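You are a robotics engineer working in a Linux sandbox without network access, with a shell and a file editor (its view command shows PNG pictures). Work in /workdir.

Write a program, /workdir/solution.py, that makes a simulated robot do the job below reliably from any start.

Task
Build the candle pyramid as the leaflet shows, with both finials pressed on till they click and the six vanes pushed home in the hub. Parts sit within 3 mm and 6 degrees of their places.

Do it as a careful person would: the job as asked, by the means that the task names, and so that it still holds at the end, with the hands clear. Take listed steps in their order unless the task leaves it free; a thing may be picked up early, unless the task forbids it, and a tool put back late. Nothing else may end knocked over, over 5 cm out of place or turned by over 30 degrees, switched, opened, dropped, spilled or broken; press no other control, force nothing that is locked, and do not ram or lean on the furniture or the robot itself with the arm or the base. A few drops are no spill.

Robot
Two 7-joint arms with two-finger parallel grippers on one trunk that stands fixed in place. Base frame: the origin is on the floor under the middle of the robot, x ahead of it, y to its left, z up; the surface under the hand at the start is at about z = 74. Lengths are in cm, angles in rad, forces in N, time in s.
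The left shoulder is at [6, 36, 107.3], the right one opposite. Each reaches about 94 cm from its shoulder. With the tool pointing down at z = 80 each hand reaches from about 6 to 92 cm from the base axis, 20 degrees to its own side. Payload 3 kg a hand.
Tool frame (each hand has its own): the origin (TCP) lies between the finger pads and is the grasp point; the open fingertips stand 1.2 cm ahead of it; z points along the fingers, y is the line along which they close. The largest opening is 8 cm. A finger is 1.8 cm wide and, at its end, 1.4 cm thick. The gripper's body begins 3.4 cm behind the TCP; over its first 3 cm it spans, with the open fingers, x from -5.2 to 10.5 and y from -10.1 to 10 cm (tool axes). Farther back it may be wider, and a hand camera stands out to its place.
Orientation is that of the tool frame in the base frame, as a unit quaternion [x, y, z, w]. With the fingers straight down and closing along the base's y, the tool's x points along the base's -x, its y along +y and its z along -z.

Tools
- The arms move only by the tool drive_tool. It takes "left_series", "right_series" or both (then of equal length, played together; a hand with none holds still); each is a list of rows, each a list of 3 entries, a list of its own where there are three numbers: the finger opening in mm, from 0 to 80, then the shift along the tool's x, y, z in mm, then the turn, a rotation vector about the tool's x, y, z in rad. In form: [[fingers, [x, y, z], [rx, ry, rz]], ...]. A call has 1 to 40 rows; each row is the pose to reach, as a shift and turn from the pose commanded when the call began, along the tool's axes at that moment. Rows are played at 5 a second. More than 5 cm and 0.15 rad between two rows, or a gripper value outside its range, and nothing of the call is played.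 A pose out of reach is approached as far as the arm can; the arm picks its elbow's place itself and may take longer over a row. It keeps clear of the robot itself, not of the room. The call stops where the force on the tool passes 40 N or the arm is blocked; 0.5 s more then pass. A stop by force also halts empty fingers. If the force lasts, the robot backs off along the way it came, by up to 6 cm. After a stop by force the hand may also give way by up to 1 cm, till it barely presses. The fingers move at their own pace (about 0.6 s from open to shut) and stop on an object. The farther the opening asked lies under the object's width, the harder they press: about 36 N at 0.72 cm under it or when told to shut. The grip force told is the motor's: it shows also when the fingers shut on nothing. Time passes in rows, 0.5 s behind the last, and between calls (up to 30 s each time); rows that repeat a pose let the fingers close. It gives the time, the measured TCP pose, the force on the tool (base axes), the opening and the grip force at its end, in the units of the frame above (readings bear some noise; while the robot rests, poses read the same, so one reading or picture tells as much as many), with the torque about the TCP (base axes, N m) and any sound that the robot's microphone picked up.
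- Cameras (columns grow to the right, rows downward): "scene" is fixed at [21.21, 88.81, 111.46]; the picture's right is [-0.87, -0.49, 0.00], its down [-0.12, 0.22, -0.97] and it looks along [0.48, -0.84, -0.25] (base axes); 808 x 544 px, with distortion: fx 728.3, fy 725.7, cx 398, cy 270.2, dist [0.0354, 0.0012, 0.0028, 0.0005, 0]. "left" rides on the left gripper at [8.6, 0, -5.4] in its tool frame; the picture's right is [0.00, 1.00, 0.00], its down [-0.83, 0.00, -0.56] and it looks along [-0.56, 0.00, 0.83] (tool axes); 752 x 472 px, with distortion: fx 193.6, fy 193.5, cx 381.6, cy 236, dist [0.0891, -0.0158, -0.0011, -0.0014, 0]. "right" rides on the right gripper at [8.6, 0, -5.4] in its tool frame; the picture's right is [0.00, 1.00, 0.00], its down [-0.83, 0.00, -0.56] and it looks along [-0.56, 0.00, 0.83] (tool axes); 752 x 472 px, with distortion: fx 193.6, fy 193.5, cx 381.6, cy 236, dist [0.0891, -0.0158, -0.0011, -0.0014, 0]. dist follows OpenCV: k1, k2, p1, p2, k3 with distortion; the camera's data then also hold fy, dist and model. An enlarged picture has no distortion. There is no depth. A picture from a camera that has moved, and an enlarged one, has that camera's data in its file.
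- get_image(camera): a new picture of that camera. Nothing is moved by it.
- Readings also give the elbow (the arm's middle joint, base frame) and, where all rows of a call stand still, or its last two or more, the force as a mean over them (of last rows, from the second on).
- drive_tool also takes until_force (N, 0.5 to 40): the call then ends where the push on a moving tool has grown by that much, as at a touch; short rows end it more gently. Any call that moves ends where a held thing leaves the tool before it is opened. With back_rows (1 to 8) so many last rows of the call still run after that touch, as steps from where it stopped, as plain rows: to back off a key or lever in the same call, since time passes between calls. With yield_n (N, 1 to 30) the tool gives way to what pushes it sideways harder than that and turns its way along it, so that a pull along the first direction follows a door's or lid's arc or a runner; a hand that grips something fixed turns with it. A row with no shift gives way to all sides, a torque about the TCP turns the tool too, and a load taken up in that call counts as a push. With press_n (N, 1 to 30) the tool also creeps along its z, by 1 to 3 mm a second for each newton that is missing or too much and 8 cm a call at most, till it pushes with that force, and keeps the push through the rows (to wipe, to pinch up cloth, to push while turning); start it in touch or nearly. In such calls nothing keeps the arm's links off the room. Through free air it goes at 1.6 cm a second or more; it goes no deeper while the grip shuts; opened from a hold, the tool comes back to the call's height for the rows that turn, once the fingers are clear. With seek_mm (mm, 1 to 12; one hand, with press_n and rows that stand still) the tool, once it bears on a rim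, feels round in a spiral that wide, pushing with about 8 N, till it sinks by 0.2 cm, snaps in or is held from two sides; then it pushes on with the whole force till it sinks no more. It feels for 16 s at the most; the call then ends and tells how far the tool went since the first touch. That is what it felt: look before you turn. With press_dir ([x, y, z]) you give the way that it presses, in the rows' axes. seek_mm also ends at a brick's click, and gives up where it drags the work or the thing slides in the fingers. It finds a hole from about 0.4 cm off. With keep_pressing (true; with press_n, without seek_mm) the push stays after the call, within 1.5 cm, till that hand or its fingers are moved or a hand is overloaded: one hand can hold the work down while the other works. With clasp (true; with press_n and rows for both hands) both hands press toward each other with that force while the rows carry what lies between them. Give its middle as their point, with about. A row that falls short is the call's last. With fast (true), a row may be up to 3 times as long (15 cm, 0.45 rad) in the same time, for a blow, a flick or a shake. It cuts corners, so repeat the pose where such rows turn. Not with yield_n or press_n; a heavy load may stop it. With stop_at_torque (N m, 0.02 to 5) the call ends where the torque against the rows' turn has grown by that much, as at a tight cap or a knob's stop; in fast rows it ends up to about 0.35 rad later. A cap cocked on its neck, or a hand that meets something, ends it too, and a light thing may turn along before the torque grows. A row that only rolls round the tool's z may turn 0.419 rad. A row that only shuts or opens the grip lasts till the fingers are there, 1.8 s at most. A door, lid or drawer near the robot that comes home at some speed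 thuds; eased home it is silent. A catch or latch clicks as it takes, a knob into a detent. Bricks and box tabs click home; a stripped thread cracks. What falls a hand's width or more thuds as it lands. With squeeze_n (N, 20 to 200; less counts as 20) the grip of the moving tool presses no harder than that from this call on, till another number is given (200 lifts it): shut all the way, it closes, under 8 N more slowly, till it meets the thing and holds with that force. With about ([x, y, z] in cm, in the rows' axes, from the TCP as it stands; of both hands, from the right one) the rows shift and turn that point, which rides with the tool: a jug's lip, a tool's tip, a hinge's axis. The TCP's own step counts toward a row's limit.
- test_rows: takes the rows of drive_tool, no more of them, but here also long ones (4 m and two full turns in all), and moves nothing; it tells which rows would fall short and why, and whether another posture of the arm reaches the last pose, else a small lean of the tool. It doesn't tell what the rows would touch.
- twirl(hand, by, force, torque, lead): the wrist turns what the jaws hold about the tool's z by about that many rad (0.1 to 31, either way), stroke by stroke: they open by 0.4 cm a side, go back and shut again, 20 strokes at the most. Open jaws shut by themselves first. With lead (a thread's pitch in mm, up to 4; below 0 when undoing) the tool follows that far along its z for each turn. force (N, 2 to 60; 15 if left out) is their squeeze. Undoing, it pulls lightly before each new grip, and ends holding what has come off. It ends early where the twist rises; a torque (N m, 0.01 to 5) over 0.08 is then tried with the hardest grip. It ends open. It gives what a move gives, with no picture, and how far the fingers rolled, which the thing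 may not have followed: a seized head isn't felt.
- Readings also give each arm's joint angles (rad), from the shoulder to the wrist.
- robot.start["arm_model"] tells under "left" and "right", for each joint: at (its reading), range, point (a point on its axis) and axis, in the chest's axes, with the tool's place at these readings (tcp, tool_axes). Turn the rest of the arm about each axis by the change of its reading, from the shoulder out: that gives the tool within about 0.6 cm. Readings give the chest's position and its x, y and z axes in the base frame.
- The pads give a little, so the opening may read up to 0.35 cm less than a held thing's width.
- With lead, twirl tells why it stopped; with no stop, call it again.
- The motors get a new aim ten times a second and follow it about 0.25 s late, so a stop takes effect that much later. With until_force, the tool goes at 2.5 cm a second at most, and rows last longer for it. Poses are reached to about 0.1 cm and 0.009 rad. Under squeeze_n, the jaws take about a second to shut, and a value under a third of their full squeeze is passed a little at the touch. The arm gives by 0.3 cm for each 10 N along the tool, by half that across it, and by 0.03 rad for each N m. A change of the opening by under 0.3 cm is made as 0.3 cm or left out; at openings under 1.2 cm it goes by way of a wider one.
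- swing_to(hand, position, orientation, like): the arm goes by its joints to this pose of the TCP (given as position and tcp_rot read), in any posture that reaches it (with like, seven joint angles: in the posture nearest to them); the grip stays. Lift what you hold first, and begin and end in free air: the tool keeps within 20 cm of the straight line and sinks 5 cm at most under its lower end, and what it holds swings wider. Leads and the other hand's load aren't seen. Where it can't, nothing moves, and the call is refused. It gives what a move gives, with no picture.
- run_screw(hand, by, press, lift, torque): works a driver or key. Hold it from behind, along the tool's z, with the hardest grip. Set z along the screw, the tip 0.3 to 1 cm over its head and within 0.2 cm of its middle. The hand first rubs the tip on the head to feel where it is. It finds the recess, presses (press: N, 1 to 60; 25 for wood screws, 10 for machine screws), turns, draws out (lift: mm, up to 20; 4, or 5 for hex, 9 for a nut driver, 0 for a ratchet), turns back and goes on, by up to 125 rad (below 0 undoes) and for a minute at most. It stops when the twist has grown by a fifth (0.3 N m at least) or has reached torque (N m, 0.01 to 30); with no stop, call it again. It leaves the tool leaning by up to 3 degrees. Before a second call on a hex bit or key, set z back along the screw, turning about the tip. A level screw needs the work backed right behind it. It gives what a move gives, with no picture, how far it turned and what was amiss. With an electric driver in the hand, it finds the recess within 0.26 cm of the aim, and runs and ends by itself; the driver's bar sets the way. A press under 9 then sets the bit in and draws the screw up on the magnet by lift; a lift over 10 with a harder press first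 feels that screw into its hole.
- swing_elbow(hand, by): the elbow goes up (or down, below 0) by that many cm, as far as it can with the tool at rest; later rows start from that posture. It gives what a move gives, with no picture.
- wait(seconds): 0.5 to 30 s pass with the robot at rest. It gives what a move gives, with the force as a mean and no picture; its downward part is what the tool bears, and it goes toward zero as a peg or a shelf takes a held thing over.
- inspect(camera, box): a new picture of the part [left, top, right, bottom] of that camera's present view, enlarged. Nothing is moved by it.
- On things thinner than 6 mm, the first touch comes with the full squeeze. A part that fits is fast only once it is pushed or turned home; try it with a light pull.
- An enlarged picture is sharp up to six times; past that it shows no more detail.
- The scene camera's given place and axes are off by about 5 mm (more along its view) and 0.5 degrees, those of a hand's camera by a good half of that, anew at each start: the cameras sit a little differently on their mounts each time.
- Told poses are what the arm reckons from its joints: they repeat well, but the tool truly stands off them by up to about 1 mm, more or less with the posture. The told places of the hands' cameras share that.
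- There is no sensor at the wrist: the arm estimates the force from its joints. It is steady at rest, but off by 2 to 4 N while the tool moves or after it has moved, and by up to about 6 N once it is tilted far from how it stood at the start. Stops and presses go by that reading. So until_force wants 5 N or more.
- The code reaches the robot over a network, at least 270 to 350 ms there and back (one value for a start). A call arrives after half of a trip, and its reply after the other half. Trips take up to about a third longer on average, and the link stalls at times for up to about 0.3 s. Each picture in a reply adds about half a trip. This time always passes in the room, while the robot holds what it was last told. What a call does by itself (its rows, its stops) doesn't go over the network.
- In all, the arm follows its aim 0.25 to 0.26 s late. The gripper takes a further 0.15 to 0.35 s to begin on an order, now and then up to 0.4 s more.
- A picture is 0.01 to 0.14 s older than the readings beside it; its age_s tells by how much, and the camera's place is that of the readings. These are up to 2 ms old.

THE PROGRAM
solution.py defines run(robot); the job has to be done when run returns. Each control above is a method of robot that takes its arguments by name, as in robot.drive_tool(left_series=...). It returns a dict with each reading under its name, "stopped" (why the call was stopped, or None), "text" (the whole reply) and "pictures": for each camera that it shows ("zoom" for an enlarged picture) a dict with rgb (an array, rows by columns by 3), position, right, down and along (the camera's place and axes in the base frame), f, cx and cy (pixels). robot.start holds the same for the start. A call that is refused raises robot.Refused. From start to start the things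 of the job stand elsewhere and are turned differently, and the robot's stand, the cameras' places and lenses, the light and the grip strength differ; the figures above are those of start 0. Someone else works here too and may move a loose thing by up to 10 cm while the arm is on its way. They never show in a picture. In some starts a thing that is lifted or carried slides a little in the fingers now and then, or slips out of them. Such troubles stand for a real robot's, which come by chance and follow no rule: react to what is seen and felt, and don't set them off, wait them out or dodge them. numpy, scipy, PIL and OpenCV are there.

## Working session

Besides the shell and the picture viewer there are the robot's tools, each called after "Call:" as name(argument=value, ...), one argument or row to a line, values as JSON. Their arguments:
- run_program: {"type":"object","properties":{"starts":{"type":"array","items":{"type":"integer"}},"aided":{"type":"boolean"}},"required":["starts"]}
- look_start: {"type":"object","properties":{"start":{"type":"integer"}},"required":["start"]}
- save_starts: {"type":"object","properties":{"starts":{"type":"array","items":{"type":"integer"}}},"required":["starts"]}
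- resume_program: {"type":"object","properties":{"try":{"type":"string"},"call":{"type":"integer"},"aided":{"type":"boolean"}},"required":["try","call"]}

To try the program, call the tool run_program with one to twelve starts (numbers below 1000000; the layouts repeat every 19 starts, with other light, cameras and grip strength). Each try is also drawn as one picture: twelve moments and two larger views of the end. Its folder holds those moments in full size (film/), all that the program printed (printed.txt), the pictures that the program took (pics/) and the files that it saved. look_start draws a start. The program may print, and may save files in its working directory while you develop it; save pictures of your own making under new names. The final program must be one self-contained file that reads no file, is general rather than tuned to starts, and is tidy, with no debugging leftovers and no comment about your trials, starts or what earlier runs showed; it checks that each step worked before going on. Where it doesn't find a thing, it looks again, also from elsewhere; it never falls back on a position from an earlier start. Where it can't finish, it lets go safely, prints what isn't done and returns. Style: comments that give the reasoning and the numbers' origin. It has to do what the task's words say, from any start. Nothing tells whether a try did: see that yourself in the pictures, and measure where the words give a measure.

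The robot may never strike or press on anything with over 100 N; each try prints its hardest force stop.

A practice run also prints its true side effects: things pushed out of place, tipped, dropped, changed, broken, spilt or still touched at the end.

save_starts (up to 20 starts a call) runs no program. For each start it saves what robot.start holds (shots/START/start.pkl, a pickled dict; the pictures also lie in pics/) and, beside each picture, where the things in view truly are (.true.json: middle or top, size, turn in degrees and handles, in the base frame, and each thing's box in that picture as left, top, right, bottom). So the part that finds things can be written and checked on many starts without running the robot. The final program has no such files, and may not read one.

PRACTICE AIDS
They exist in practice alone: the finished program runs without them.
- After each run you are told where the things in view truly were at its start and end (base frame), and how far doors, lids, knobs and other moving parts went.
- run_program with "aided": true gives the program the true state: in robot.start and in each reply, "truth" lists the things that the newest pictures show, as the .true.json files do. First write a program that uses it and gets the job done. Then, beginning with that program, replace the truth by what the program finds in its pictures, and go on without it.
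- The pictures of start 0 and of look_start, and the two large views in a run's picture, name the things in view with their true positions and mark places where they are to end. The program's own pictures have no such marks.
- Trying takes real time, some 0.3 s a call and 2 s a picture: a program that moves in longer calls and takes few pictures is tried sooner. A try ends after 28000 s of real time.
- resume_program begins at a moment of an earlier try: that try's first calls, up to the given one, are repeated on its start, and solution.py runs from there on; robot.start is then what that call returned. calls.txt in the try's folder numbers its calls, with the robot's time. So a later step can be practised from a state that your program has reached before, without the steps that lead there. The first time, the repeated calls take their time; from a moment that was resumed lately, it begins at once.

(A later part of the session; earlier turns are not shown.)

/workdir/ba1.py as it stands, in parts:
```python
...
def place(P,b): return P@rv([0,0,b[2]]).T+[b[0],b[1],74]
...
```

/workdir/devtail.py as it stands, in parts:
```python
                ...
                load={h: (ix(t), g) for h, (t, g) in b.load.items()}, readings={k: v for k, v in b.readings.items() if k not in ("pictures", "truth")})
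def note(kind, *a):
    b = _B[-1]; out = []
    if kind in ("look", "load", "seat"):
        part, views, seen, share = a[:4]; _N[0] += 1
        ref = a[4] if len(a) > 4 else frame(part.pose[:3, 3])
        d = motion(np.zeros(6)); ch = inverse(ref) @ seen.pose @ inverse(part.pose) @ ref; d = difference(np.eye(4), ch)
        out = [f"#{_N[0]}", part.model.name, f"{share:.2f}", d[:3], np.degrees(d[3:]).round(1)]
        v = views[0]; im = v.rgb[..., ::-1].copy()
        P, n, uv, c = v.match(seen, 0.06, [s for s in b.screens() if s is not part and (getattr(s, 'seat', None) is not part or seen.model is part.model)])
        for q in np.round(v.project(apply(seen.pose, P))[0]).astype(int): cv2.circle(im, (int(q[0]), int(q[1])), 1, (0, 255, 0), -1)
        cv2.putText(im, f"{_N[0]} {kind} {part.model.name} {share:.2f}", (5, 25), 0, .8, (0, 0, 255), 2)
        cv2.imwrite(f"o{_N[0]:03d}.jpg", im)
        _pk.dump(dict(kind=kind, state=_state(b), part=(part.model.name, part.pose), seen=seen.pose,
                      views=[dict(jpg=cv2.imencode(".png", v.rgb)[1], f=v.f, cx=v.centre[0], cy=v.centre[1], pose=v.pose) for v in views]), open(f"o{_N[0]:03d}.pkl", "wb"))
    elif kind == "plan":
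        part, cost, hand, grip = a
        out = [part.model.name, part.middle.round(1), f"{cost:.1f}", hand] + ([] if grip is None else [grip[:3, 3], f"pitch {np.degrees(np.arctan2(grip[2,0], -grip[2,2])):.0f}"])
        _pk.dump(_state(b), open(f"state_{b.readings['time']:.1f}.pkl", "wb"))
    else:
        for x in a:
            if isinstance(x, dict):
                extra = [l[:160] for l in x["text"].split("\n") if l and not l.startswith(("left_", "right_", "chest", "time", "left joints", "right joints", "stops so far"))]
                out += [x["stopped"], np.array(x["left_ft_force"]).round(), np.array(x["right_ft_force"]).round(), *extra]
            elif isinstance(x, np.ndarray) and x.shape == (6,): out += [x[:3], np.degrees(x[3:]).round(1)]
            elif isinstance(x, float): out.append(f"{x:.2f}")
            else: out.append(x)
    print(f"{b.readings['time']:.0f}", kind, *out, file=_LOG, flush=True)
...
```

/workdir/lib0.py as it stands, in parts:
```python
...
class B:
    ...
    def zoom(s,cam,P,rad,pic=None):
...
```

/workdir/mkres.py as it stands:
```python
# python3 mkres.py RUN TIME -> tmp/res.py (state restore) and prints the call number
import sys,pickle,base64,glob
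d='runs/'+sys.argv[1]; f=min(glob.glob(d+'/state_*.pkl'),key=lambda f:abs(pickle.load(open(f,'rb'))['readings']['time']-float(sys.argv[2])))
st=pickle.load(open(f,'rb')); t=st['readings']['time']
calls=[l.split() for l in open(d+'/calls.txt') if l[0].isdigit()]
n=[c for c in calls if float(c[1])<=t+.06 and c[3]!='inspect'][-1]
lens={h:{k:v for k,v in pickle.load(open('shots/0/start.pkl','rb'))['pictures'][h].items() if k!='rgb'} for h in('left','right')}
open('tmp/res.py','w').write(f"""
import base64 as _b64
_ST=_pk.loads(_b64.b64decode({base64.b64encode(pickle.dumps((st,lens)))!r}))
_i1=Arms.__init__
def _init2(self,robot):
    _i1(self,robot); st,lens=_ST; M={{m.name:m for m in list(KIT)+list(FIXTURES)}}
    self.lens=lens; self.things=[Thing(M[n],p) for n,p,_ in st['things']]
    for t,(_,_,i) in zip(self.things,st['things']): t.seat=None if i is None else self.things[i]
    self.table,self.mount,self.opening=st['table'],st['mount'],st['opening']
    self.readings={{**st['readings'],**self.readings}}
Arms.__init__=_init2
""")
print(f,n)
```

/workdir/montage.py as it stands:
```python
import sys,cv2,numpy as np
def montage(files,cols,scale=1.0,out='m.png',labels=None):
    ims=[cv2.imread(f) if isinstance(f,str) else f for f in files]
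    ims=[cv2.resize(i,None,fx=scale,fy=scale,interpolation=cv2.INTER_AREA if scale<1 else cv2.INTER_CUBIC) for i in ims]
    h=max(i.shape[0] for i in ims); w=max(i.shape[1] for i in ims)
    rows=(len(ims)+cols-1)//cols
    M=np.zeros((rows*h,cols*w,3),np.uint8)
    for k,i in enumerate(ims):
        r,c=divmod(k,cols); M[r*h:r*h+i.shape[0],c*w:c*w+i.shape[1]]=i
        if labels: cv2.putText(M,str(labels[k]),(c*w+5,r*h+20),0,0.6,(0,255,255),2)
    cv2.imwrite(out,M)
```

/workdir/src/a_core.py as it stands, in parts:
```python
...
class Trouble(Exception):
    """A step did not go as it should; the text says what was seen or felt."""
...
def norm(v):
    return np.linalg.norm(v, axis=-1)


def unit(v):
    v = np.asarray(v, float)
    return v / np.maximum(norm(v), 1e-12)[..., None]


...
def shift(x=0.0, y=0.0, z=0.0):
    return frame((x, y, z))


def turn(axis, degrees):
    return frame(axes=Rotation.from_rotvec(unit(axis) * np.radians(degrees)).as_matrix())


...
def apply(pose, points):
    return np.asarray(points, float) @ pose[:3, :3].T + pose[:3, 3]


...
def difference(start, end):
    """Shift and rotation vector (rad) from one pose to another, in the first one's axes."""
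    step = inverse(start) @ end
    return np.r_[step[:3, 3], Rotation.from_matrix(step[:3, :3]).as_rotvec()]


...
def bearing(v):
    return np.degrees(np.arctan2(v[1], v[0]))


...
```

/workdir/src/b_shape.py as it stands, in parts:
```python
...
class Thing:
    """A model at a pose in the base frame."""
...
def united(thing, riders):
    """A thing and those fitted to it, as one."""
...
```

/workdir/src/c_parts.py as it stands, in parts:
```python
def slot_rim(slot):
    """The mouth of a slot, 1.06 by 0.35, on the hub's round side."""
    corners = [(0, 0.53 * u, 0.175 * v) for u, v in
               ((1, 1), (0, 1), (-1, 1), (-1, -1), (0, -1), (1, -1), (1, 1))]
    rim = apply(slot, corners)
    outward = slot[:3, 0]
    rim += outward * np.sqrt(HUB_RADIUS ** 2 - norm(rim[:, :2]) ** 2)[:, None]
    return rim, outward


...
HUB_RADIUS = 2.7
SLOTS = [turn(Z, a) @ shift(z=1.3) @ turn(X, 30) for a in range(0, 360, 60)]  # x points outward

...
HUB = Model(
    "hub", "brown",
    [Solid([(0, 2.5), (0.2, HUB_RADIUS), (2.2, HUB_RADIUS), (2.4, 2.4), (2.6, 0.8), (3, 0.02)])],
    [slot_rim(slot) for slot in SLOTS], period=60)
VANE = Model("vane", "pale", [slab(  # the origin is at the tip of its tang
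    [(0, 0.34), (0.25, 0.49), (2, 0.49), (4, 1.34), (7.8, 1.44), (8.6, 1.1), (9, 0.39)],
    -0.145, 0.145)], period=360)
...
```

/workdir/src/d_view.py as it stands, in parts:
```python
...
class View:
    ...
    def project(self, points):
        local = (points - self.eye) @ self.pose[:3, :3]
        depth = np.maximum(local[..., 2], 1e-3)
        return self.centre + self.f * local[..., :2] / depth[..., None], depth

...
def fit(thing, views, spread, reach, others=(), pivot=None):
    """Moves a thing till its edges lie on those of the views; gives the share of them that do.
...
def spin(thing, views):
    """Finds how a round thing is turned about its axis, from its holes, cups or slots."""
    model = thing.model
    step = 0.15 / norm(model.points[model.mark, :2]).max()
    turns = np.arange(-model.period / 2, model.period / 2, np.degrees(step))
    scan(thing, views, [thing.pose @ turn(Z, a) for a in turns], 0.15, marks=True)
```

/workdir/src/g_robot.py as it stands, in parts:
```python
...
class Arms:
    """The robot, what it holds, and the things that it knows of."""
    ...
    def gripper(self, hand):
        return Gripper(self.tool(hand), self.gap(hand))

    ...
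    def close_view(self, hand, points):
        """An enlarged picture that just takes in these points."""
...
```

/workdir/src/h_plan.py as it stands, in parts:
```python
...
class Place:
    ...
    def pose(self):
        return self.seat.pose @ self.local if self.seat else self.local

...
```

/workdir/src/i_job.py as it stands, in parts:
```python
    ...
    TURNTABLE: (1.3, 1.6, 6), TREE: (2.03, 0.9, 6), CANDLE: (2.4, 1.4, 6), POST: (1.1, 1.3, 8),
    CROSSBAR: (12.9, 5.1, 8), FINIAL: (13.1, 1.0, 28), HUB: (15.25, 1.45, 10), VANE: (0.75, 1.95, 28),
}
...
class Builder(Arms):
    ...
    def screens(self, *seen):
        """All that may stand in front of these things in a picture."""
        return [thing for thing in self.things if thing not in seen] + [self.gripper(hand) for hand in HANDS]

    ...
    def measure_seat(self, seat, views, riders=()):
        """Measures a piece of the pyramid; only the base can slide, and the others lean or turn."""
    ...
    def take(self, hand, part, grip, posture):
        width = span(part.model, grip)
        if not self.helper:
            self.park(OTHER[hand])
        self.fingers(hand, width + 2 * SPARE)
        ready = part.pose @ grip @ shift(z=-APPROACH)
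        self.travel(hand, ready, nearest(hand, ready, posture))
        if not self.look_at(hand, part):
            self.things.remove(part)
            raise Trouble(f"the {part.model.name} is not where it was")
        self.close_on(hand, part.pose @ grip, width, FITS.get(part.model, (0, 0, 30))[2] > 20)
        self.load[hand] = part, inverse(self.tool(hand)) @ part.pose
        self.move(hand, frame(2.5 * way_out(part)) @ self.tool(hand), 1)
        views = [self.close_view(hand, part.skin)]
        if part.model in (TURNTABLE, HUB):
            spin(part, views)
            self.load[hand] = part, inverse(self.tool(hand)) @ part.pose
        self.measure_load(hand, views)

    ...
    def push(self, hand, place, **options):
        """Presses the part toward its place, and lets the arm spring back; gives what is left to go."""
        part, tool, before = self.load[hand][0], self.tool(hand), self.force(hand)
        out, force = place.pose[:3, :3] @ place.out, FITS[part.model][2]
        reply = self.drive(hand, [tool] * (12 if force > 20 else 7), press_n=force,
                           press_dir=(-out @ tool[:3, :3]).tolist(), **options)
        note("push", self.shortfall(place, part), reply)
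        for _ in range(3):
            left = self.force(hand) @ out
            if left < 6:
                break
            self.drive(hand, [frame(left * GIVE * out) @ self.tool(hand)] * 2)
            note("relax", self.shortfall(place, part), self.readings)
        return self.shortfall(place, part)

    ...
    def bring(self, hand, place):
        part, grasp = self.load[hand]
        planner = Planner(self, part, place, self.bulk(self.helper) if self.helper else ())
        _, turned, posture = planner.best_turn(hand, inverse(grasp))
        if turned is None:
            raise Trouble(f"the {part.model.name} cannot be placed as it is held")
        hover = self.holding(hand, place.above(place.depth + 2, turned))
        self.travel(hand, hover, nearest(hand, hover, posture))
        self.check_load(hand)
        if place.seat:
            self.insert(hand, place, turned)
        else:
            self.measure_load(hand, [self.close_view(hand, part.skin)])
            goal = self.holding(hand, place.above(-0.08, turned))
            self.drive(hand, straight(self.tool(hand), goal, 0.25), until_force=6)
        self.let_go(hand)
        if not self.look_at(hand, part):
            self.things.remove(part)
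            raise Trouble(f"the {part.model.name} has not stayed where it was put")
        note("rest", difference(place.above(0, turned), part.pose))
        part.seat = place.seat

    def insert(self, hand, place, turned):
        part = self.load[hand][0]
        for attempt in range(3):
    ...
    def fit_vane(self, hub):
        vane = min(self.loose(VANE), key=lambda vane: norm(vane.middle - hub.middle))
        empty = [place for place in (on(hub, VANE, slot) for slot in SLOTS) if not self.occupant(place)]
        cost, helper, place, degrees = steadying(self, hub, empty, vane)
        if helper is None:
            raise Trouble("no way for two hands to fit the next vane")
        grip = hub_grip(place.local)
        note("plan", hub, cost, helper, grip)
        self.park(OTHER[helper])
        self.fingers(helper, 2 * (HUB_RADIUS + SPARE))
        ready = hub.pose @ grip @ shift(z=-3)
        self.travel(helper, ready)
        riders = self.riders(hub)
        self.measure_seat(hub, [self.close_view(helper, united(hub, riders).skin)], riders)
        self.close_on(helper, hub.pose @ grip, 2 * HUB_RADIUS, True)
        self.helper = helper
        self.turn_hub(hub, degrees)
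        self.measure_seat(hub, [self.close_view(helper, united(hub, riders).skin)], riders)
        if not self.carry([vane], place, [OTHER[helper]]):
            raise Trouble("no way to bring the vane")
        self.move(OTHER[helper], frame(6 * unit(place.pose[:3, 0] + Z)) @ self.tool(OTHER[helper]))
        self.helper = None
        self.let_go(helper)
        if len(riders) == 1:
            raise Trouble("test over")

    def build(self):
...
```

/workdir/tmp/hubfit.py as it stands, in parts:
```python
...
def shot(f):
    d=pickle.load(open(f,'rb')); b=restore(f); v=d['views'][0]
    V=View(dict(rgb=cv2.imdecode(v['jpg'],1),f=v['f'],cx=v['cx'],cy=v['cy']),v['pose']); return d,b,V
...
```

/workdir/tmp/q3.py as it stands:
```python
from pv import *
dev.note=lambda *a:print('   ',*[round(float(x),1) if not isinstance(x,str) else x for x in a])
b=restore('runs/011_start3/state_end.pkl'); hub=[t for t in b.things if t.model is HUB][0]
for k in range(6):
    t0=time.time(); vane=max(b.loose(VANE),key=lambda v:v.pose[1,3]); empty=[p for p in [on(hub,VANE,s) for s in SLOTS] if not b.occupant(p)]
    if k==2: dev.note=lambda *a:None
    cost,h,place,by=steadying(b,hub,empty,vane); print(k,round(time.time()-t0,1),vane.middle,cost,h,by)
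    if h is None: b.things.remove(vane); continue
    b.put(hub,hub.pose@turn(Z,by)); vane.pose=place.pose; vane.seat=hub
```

Call:
resume_program(
  try="011_start3",
  call=454,
)

```text
start 3: the program ran to its end; ended at 814 s after 72 calls; force stops 0; side effects: none; picture: runs/014_start3/film.png
truly, at the start (base frame, cm): candle pyramid base middle [51.7, -0.5, 75.9], turned -133.0 degrees; pyramid turntable middle [73.4, 8.0, 82.3], turned 54.0 degrees; little green tree middle [48.9, 37.9, 76.8], turned -50.0 degrees; little green tree middle [84.4, 12.5, 76.8], turned -140.0 degrees; little green tree middle [81.1, 38.1, 76.8], turned -103.0 degrees; red candle middle [56.4, 33.0, 77.7], turned -90.0 degrees; red candle middle [56.4, 28.0, 77.7], turned -90.0 degrees; red candle middle [56.4, 23.0, 77.7], turned -90.0 degrees; red candle middle [56.4, 18.0, 77.7], turned -90.0 degrees; pale pyramid post middle [73.5, 30.0, 82.5], turned -90.0 degrees; pale pyramid post middle [73.5, 35.0, 82.5], turned -90.0 degrees; pyramid crossbar middle [72.7, -29.5, 74.7], turned 169.0 degrees; fan hub middle [77.9, -17.7, 75.2], turned -70.0 degrees; fan vane middle [58.3, -18.0, 75.4], turned 0.0 degrees; fan vane middle [58.3, -23.0, 75.4], turned 0.0 degrees; fan vane middle [58.3, -28.0, 75.4], turned 0.0 degrees
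truly, at the end (base frame, cm): candle pyramid base middle [51.7, -0.4, 75.9], turned -133.0 degrees; pyramid turntable middle [51.7, -0.4, 83.6], turned -13.0 degrees; little green tree middle [50.9, -3.6, 80.2], turned 167.0 degrees; little green tree middle [54.9, 0.6, 80.2], turned 119.0 degrees; little green tree middle [49.3, 1.9, 80.2], turned 11.0 degrees; red candle middle [50.8, 7.0, 79.3], turned 53.0 degrees; red candle middle [59.1, -0.8, 79.3], turned 39.0 degrees; red candle middle [44.3, 0.0, 79.3], turned -91.0 degrees; red candle middle [52.6, -7.7, 79.3], turned -53.0 degrees; pale pyramid post middle [56.5, 4.7, 82.1], turned -3.0 degrees; pale pyramid post middle [46.9, -5.5, 82.1], turned 96.0 degrees; pyramid crossbar middle [51.7, -0.4, 87.6], turned -133.0 degrees; fan hub middle [51.7, -0.4, 91.8], turned 32.0 degrees; fan vane middle [56.9, -3.3, 91.7], turned -29.0 degrees; fan vane middle [51.8, -6.2, 91.8], turned -90.0 degrees; fan vane middle [58.3, -28.0, 75.4], turned 0.0 degrees
Not done: test over
```

```bash
cd /workdir; cut -c1-200 runs/014_start3/dev.txt
```

```text
696 plan hub [51.8 -0.4 92.1] 6.0 left [0.06 0.11 2.62] pitch -25
704 drift [ 0.04 -0.06  0.01] [ 0.1 -0.1 -0. ]
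704 seat #1 hub 0.95 [-0.03 -0.1  -0.  ] [-0.1 -0.1  1.6]
710 gap 5.38 5.40 26.00
711 turn 5.34 [0. 0. 0.] [0. 0. 0.] None [1. 2. 1.] [-2.  1.  0.]
711 drift [ 0.03 -0.02 -0.02] [ 0.4 -0.3  0.5]
711 seat #2 hub 0.95 [-0.03 -0.    0.02] [-0.1  0.1 -0.4]
711 plan vane [ 58.3 -18.   75.3] 5.2 right [ 5.7  -0.    0.66] pitch -30
718 drift [ 0.03 -0.04 -0.09] [-0.  -0.1  0.1]
718 look #3 vane 0.98 [-0.05  0.03  0.05] [-0.4  0.  -0. ]
724 gap 2.71 2.80 26.10
725 drift [ 0.   -0.05 -0.04] [-0.1  0.   0.1]
725 load #4 vane 1.00 [0.   0.01 0.02] [ 0.1 -0.  -0.1]
731 drift [-0.07 -0.06  0.  ] [ 0.1 -0.2  0.3]
731 seat #5 hub 0.93 [0.04 0.09 0.05] [0.1 0.1 0.3]
731 load #6 vane 0.97 [-0. -0.  0.] [-0. -0.  0.]
731 miss [-1.75 -0.01 -0.07] [-0.   0.   0.5]
733 drift [ 0.01  0.05 -0.01] [ 0.  -0.3  0.1]
733 seat #7 hub 0.90 [ 0.01 -0.05  0.  ] [-0.  -0.   0.2]
733 load #8 vane 0.97 [ 0. -0. -0.] [-0.  0.  0.]
733 miss [ 0.04  0.05 -0.03] [ 0.  -0.2  0.2]
734 drift [ 0.   -0.09 -0.03] [-0.   0.2 -0. ]
734 seat #9 hub 0.91 [ 0.08 -0.18 -0.01] [-0.1  0.   0.7]
734 load #10 vane 0.97 [-0.  0.  0.] [-0. -0. -0.]
734 miss [ 0.18 -0.04 -0.03] [-0.   0.5  0.6]
736 drift [-0.06  0.05  0.01] [-0.   0.1 -0.1]
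736 seat #11 hub 0.86 [0.01 0.04 0.  ] [ 0.1 -0.  -1.3]
736 load #12 vane 0.97 [ 0.  0. -0.] [ 0. -0.  0.]
736 miss [0.01 0.02 0.01] [-0.  -0.5 -1.2]
739 STOP drive_tool drive<insert<bring<carry stopped in row 9 (right hand): the force on the tool changed by as much as was asked; the commanded pose now lies on the row's line, as far along as the to
739 down 0.63 stopped in row 9 (right hand): the force on the tool changed by as much as was asked; the commanded pose now lies on the row's line, as far along as the tool got [1. 0. 1.] [-0.  0. -2.]
742 push -1.80 None [-4. 16.  3.] [  6. -17.   1.]
744 relax -1.70 None [-2. 10.  2.] [  3. -10.   2.]
745 relax -1.64 None [1. 7. 1.] [ 1. -6. -0.]
746 relax -1.46 None [2. 6. 0.] [ 1. -4. -0.]
749 drift [-0.02 -0.04 -0.04] [-0.  -0.1  0.1]
749 look #13 vane 0.98 [ 0.59 -1.53 -0.12] [-1.1 -0.3 -0.5]
749 rest [ 0.18 -0.   -0.14] [-0.  -1.6  0.1]
754 plan hub [51.8 -0.6 92.1] 6.6 left [ 0.13 -0.    2.62] pitch -25
765 drift [-0.03  0.02 -0.01] [ 0.1 -0.1 -0.1]
765 seat #14 hub 0.80 [-0.17  0.11 -0.05] [ 1.8  0.9 -1.4]
770 gap 5.35 5.40 26.00
772 turn 38.81 [0. 0. 0.] [0. 0. 0.] None [1. 1. 1.] [-2.  2.  0.]
772 drift [ 0.03 -0.04 -0.02] [-0.3 -0.1  0.4]
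772 seat #15 hub 0.82 [-0.01  0.02 -0.  ] [-0.6 -0.9  3. ]
772 plan vane [ 58.3 -23.   75.3] 5.1 right [ 5.7  -0.    0.66] pitch -30
780 drift [ 0.03 -0.03 -0.14] [ 0.1 -0.1  0. ]
780 look #16 vane 0.99 [-0.05  0.06  0.08] [-0.2 -0.  -0.2]
785 gap 2.74 2.80 25.90
786 drift [ 0.07  0.06 -0.02] [-0.  -0.1  0.1]
786 load #17 vane 1.00 [-0.07  0.   -0.02] [0.2 0.1 0.1]
794 drift [ 0.03 -0.04 -0.01] [ 0.   0.2 -0.1]
794 seat #18 hub 0.99 [0.04 0.07 0.03] [ 0.3  0.9 -0.3]
794 load #19 vane 0.96 [-0.    0.    0.01] [ 0.1 -0.1  0. ]
794 miss [-1.83  0.02  0.01] [-1.   0.2 -0.6]
795 drift [ 0.01 -0.03  0.  ] [-0.1  0.1  0.3]
795 seat #20 hub 0.95 [ 0.01 -0.    0.02] [ 0.  0. -0.]
795 load #21 vane 0.97 [-0.  0.  0.] [-0.  0. -0.]
795 miss [-0.   -0.04  0.03] [0.2 0.1 0.2]
797 drift [ 0.04 -0.    0.02] [ 0.1 -0.3 -0.3]
797 seat #22 hub 0.94 [-0.01 -0.01 -0.03] [-0.   0.   0.1]
797 load #23 vane 0.97 [ 0. -0. -0.] [-0.  0.  0.]
797 miss [-0.01 -0.01 -0.02] [-0.2 -0.2 -0.1]
800 STOP drive_tool drive<insert<bring<carry stopped in row 9 (right hand): the force on the tool changed by as much as was asked; the commanded pose now lies on the row's line, as far along as the to
800 down 0.82 stopped in row 9 (right hand): the force on the tool changed by as much as was asked; the commanded pose now lies on the row's line, as far along as the tool got [-0.  1.  1.] [-0.  0. -
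804 push -1.91 None [-3. 15.  0.] [  4. -16.   4.] right hand out of reach, approached as far as the arm can: row 11 (row 11: the arm would meet the robot's body; short by 0.0 cm and 0.0 rad)
805 relax -1.77 None [-2. 10.  1.] [ 3. -9.  2.]
806 relax -1.49 None [-2.  8.  0.] [ 3. -6.  1.]
809 drift [-0.01 -0.    0.  ] [-0.1 -0.1  0. ]
809 look #24 vane 0.78 [ 0.19 -1.54 -0.18] [-1.9  0.1 -1.2]
809 look #25 vane 0.96 [ 0.13 -1.67 -0.26] [-3.1 -0.4 -0.8]
809 rest [ 0.19  0.05 -0.2 ] [ 0.2 -3.5  0.6]
814 end 296.55 8.50
```

```bash
cd /workdir; python3 -c "
from montage import montage; import glob
montage(['runs/014_start3/o%03d.jpg'%i for i in (12,13,14,15,22,25)],2,0.8,'tmp/m.png')"; head -c 700 shots/3/pics/*scene*.true.json
```

```text
{"time_s": 0.0, "things": [{"name": "candle pyramid base", "centre": [51.7, -0.5, 75.9], "size": [19.0, 19.0, 3.8], "yaw": -133.0, "tilt": 0, "foot_top_z": [74.0, 77.8], "box": [416, 296, 553, 366]}, {"name": "pyramid turntable", "centre": [73.4, 8.0, 82.3], "size": [10.0, 10.0, 16.7], "yaw": 54.0, "tilt": 0, "foot_top_z": [74.0, 90.7], "box": [285, 227, 355, 341]}, {"name": "little green tree", "centre": [48.9, 37.9, 76.8], "size": [2.4, 2.4, 5.6], "yaw": -50.0, "tilt": 0, "foot_top_z": [74.0, 79.6], "box": [380, 450, 407, 505]}, {"name": "little green tree", "centre": [84.4, 12.5, 76.8], "size": [2.4, 2.4, 5.6], "yaw": -140.0, "tilt": 0, "foot_top_z": [74.0, 79.6], "box": [230, 302, 247, 3
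```

View /workdir/tmp/m.png

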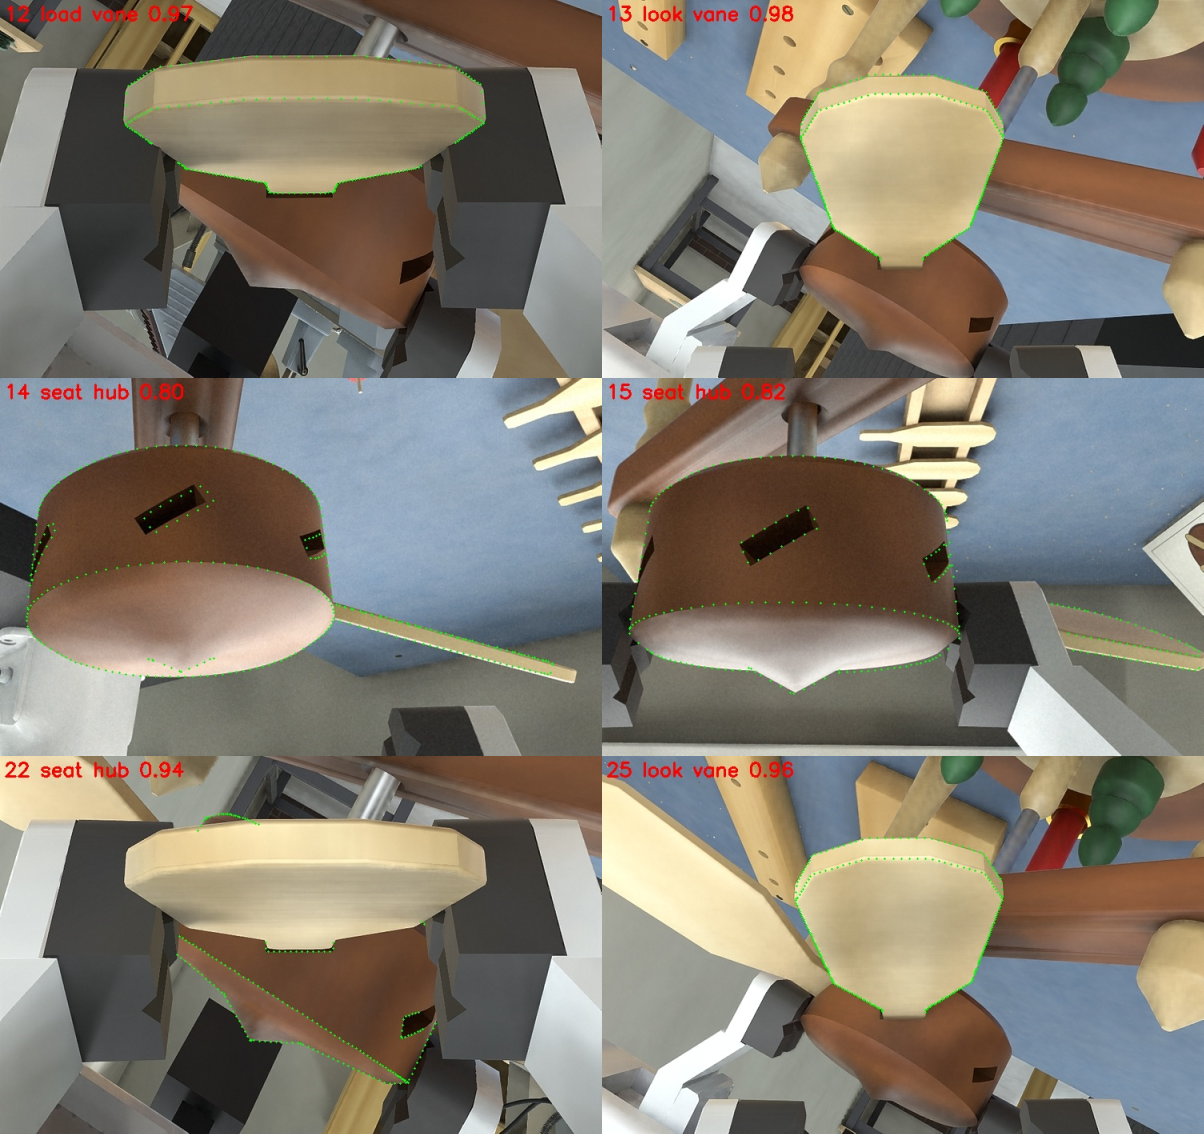

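```bash
cd /workdir; ls runs | head -30; ls runs/002*/pics runs/003*/pics | head -40; ls tmp/*.png | head -40
```

```text
002_start4
003_start0
004_start8
005_start3
006_start4
007_start13
007_start15
007_start16
007_start3
007_start6
007_start8
008_start0
008_start1
008_start10
008_start12
008_start14
008_start17
008_start18
008_start2
008_start4
008_start5
008_start7
008_start9
009_start3
010_start3
011_start3
012_start3
013_start3
014_start3
runs/002_start4/pics:
000_left.json
000_left.png
000_right.json
000_right.png
000_scene.json
000_scene.png
001_zoom.json
001_zoom.png
002_zoom.json
002_zoom.png
003_zoom.json
003_zoom.png
004_zoom.json
004_zoom.png
005_zoom.json
005_zoom.png

runs/003_start0/pics:
000_left.json
000_left.png
000_right.json
000_right.png
000_scene.json
000_scene.png
003_zoom.json
003_zoom.png
004_zoom.json
004_zoom.png
007_left.json
007_left.png
009_zoom.json
009_zoom.png
010_zoom.json
010_zoom.png
011_zoom.json
011_zoom.png
012_zoom.json
012_zoom.png
013_zoom.json
tmp/a.png
tmp/b.png
tmp/c.png
tmp/candle.png
tmp/d.png
tmp/e.png
tmp/finial.png
tmp/h40.png
tmp/h70.png
tmp/hub.png
tmp/m.png
tmp/m2.png
tmp/post.png
tmp/tree.png
tmp/tt.png
```

```bash
cd /workdir; python3 -c "
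from montage import montage; import glob
f=sorted(glob.glob('runs/002_start4/pics/*zoom.png')+glob.glob('runs/003_start0/pics/*zoom.png')); print(f); montage(f,5,0.3,'tmp/m.png')"
```

```text
['runs/002_start4/pics/001_zoom.png', 'runs/002_start4/pics/002_zoom.png', 'runs/002_start4/pics/003_zoom.png', 'runs/002_start4/pics/004_zoom.png', 'runs/002_start4/pics/005_zoom.png', 'runs/003_start0/pics/003_zoom.png', 'runs/003_start0/pics/004_zoom.png', 'runs/003_start0/pics/009_zoom.png', 'runs/003_start0/pics/010_zoom.png', 'runs/003_start0/pics/011_zoom.png', 'runs/003_start0/pics/012_zoom.png', 'runs/003_start0/pics/013_zoom.png', 'runs/003_start0/pics/015_zoom.png', 'runs/003_start0/pics/016_zoom.png', 'runs/003_start0/pics/017_zoom.png', 'runs/003_start0/pics/018_zoom.png', 'runs/003_start0/pics/019_zoom.png', 'runs/003_start0/pics/023_zoom.png', 'runs/003_start0/pics/025_zoom.png', 'runs/003_start0/pics/027_zoom.png', 'runs/003_start0/pics/030_zoom.png']
```

View /workdir/tmp/m.png

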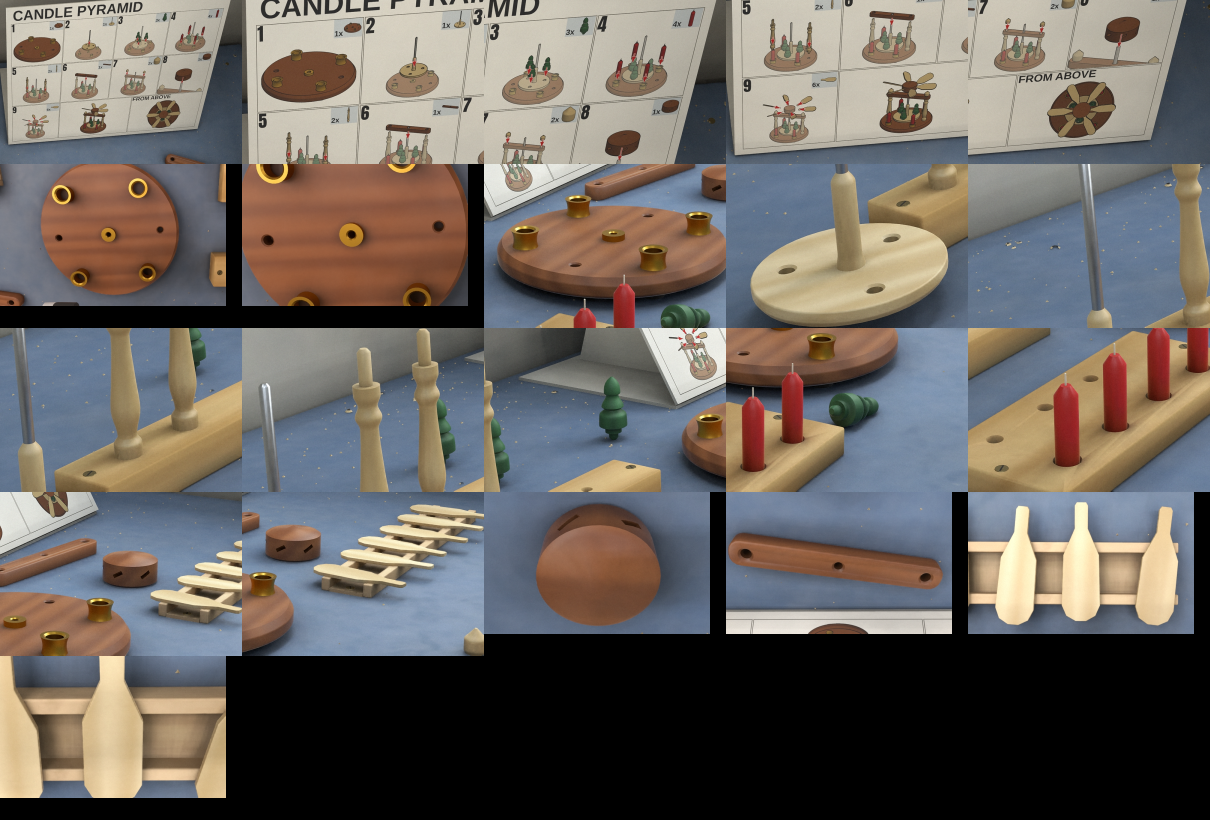

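```bash
cd /workdir; python3 -c "
import cv2,numpy as np,pickle
a=cv2.imread('runs/002_start4/pics/005_zoom.png'); print(a.shape)
c=cv2.resize(a[260:480,230:520],None,fx=3,fy=3,interpolation=cv2.INTER_CUBIC)
d=pickle.load(open('runs/013_start3/o002.pkl','rb')); im=cv2.imdecode(d['views'][0]['jpg'],1)[...,::-1][125:280,265:455]
im=(255*((im/60.).clip(0,1))**.7).astype(np.uint8); im=cv2.resize(cv2.GaussianBlur(im,(0,0),1),(int(190*660/155*.6),int(660*.6)),interpolation=cv2.INTER_CUBIC); im=np.pad(im,((0,660-im.shape[0]),(0,0),(0,0)))
cv2.imwrite('tmp/m.png',np.hstack([c,im]))"
```

```text
(545, 808, 3)
```

View /workdir/tmp/m.png

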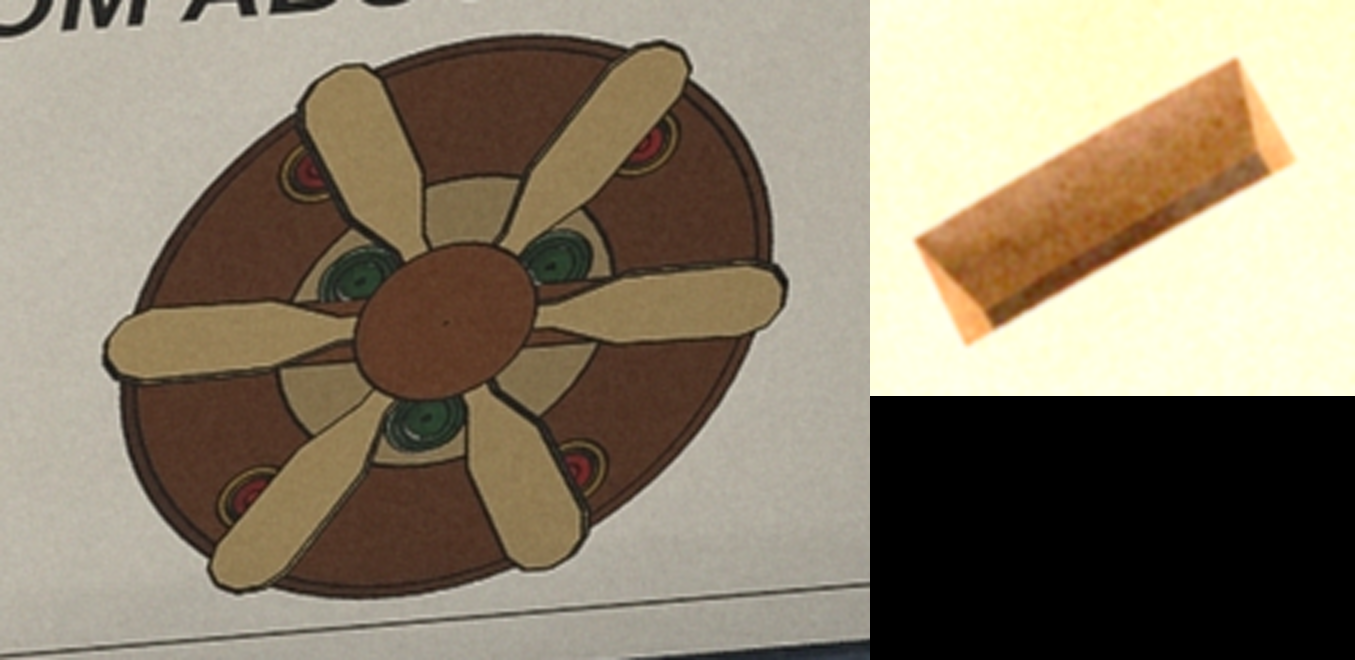

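```bash
cd /workdir; export OMP_NUM_THREADS=1; cat > tmp/q5.py <<'E'
from hubfit import *
d,b,V=shot('runs/013_start3/o002.pkl'); t=Thing(HUB,d['seen']@turn(Z,2.5)); print(fit(t,[V],(.1,.1,.1,.5,.5,3),.25))
s=min(SLOTS,key=lambda s:-(t.pose@s)[:3,0]@unit(V.eye-t.middle)); k=660/155*.6
tr=lambda P:((V.project(apply(t.pose@s,P))[0]-(265,125)+.5)*k-.5+(870,0)).round().tolist()
print('mouth',tr([(2.66,u*.53,v*.175) for u in(1,-1) for v in (1,-1)]))
for r in (1.1,1.2,1.3,1.4): print(r,tr([(r,u*.53,-.175) for u in(1,-1)]))
# vanes in run 014: joint fit hub+vane from the helper's side view
for f in ('o014','o015'):
  d,b,V=shot('runs/014_start3/%s.pkl'%f); hub=[t for t in b.things if t.model is HUB][0]; hub0=hub.pose; v=[t for t in b.things if t.seat is hub][0]
  sl=min(SLOTS,key=lambda s:-(hub.pose@s)[:3,0]@v.pose[:3,0])
  h=Thing(HUB,hub.pose); spin(h,[V]); sh=fit(h,[V],(.3,.3,.1,1,1,5),.35,[b.gripper('left')])
  vv=Thing(VANE,h.pose@sl@shift(x=1.3)); s2=fit(vv,[V],(.4,.02,.02,1,2,2),.4,[b.gripper('left'),h],vv.pose.copy()); print(f,sh,s2,difference(h.pose@sl,vv.pose))
E
python3 tmp/q5.py
```

```text
0.9402597402597402
mouth [[967.0, 346.0], [912.0, 239.0], [1298.0, 159.0], [1238.0, 60.0]]
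1.1 [[985.0, 384.0], [1261.0, 227.0]]
1.2 [[981.0, 376.0], [1260.0, 217.0]]
1.3 [[977.0, 368.0], [1259.0, 208.0]]
1.4 [[973.0, 359.0], [1257.0, 199.0]]
o014 0.9725400457665904 0.8101851851851852 [ 1.698 -0.002 -0.034  0.002 -0.059 -0.034]
o015 0.9308510638297872 0.9923076923076923 [ 1.501 -0.009 -0.037  0.006 -0.04  -0.015]
```

```bash
cd /workdir; export OMP_NUM_THREADS=1; cat > tmp/q5.py <<'E'
from hubfit import *
from scipy.optimize import least_squares
d,b,V=shot('runs/013_start3/o002.pkl'); t=Thing(HUB,d['seen']@turn(Z,2.5)); print(fit(t,[V],(.1,.1,.1,.5,.5,3),.25))
s=min(SLOTS,key=lambda s:-(t.pose@s)[:3,0]@unit(V.eye-t.middle)); k=660/155*.6; a=bearing(s[:3,0])
obs=np.array([(967,347),(915,238),(1295,160),(1237,57),(983,310),(1257,152)],float)
def pts(p):
    z,dih,depth,w,h,roll,yaw=p; S=turn(Z,a+yaw)@shift(2.7,0,z)@turn(Y,-dih)@turn(X,roll); out=[]
    for u,v in ((1,1),(1,-1),(-1,1),(-1,-1)):
        q=apply(S,(0,u*w,v*h)); o=S[:3,0]
        for _ in range(4): q=q+o*(2.7-norm(q[:2]))
        out.append(q)
    out+=[apply(S,(-depth,u*w,-h)) for u in (1,-1)]
    return (V.project(apply(t.pose,np.array(out)))[0]-(265,125)+.5)*k-.5+(870,0)
r=least_squares(lambda p:(pts(p)-obs).ravel(),[1.3,5,1.5,.53,.175,30,0]); print(r.x,r.fun.round())
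E
python3 tmp/q5.py;  python3 -c "
import cv2
a=cv2.imread('runs/002_start4/pics/004_zoom.png'); cv2.imwrite('tmp/m.png',cv2.resize(a[230:500,60:680],None,fx=1.8,fy=1.8,interpolation=cv2.INTER_CUBIC))"
```

```text
0.9402597402597402
[ 1.304  7.897  1.441  0.524  0.176 29.961  0.028] [ 0. -2. -1.  0.  1.  1. -1.  0.  0.  1.  0. -1.]
```

View /workdir/tmp/m.png

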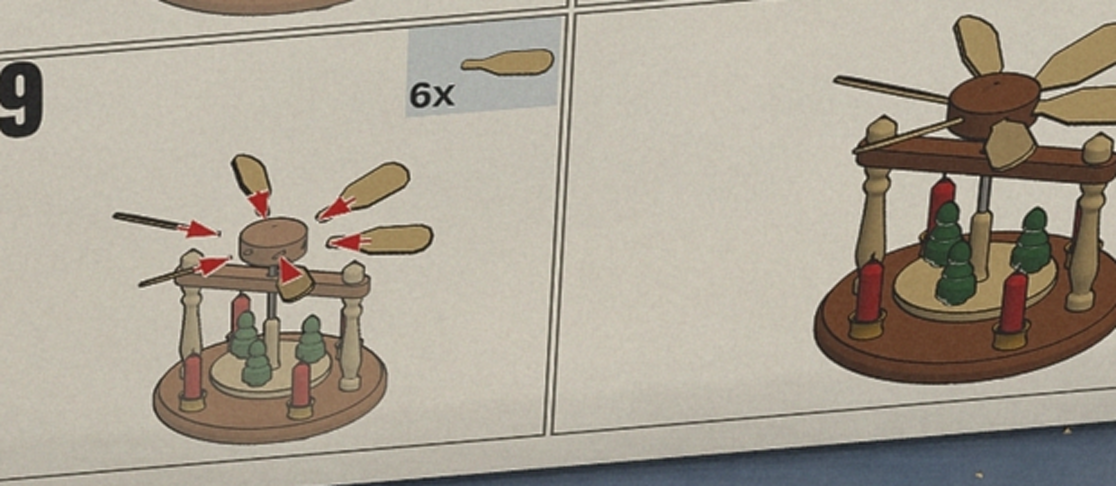

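```bash
cd /workdir; export OMP_NUM_THREADS=1
python3 - <<'E'
p='src/c_parts.py'; s=open(p).read()
s=s.replace('''SLOTS = [turn(Z, a) @ shift(z=1.3) @ turn(X, 30) for a in range(0, 360, 60)]  # x points outward''',
'''SLOTS = [turn(Z, a) @ shift(HUB_RADIUS, 0, 1.3) @ turn(Y, -8) @ turn(X, 30)  # x leads out of the mouth
         for a in range(0, 360, 60)]''')
s=s.replace('''    rim += outward * np.sqrt(HUB_RADIUS ** 2 - norm(rim[:, :2]) ** 2)[:, None]
    return rim, outward''','''    return rim + outward * (HUB_RADIUS - norm(rim[:, :2]))[:, None], outward''').replace("0.53 * u","0.525 * u").replace("1.06 by 0.35","1.05 by 0.35")
open(p,'w').write(s)
p='src/i_job.py'; s=open(p).read()
s=s.replace("VANE: (0.75, 1.95, 28)","VANE: (-1.44, 1.44, 14)").replace("FITS.get(part.model, (0, 0, 30))[2] > 20","FITS.get(part.model, (0, 0, 30))[2] > 12").replace("12 if force > 20","12 if force > 12")
s=s.replace('''        part.seat = place.seat
''','''        part.seat = place.seat
        if part.model is VANE:
            part.pose = place.pose
''')
s=s.replace('''        self.measure_seat(hub, [self.close_view(helper, united(hub, riders).skin)], riders)
        if not self.carry''','''        views = [self.close_view(helper, united(hub, riders).skin)]
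        self.measure_seat(hub, views)
        for rider in riders:
            seen = Thing(VANE, rider.pose)
            share = fit(seen, views, (0.4, 0.02, 0.02, 1, 2, 2), 0.4, self.screens(rider), rider.pose)
            note("depth", share, difference(rider.pose, seen.pose))
        if not self.carry''').replace('''        if len(riders) == 1:
            raise Trouble("test over")
''','')
open(p,'w').write(s)
E
sed -i 's/l\[:160\]/l[:90]/; s/out += \[x\["stopped"\],/out += [x["stopped"] and x["stopped"][:75],/' devtail.py; sed -i 's/^def note(kind, \*a):/&\n    if kind == "drift": return/' devtail.py; python3 tmp/q3.py | tail -13; bash build.sh tmp/res.py
```

```text
0 1.3 [ 58.312 -17.985  75.326] 6.93919231614702 left 5.331603857232494
1 1.4 [ 58.31  -22.971  75.312] 6.916189778677211 left 0.00031576028109725485
2 1.1 [ 58.312 -27.974  75.296] 7.332901509618966 left 40.00552609724497
3 0.9 [ 58.307 -32.978  75.309] 7.483252851656749 left 60.00216757624355
4 0.6 [ 58.544 -37.961  75.298] 7.54737845337287 left 59.99999977515449
5 0.6 [ 58.317 -42.973  75.33 ] 7.261314583583449 left 60.000000000023306
```

Call:
resume_program(
  try="011_start3",
  call=454,
)

```text
start 3: the program ran to its end; ended at 929 s after 144 calls; force stops 0; side effects: pyramid hub is still touched; pyramid vane is still touched; picture: runs/015_start3/film.png
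truly, at the start (base frame, cm): candle pyramid base middle [51.7, -0.5, 75.9], turned -133.0 degrees; pyramid turntable middle [73.4, 8.0, 82.3], turned 54.0 degrees; little green tree middle [48.9, 37.9, 76.8], turned -50.0 degrees; little green tree middle [84.4, 12.5, 76.8], turned -140.0 degrees; little green tree middle [81.1, 38.1, 76.8], turned -103.0 degrees; red candle middle [56.4, 33.0, 77.7], turned -90.0 degrees; red candle middle [56.4, 28.0, 77.7], turned -90.0 degrees; red candle middle [56.4, 23.0, 77.7], turned -90.0 degrees; red candle middle [56.4, 18.0, 77.7], turned -90.0 degrees; pale pyramid post middle [73.5, 30.0, 82.5], turned -90.0 degrees; pale pyramid post middle [73.5, 35.0, 82.5], turned -90.0 degrees; pyramid crossbar middle [72.7, -29.5, 74.7], turned 169.0 degrees; fan hub middle [77.9, -17.7, 75.2], turned -70.0 degrees; fan vane middle [58.3, -18.0, 75.4], turned 0.0 degrees; fan vane middle [58.3, -23.0, 75.4], turned 0.0 degrees; fan vane middle [58.3, -28.0, 75.4], turned 0.0 degrees
truly, at the end (base frame, cm): candle pyramid base middle [51.7, -0.5, 75.9], turned -133.0 degrees; pyramid turntable middle [51.7, -0.4, 83.6], turned 7.0 degrees; little green tree middle [52.1, -3.7, 80.2], turned -173.0 degrees; little green tree middle [54.3, 1.6, 80.2], turned 140.0 degrees; little green tree middle [48.7, 0.9, 80.2], turned 32.0 degrees; red candle middle [50.8, 6.9, 79.3], turned 53.0 degrees; red candle middle [59.1, -0.8, 79.3], turned 39.0 degrees; red candle middle [44.3, -0.1, 79.3], turned -90.0 degrees; red candle middle [52.6, -7.8, 79.3], turned -53.0 degrees; pale pyramid post middle [56.5, 4.7, 82.1], turned -3.0 degrees; pale pyramid post middle [47.0, -5.6, 82.1], turned 97.0 degrees; pyramid crossbar middle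 [51.7, -0.4, 87.6], turned -133.0 degrees; fan hub middle [51.7, -0.4, 91.8], turned 89.0 degrees; fan vane middle [56.8, 2.3, 92.1], turned 28.0 degrees; fan vane middle [56.7, -3.5, 91.9], turned -33.0 degrees; fan vane middle [51.5, -6.1, 91.8], turned -92.0 degrees
Not done: the right hand fell short: out of reach
```

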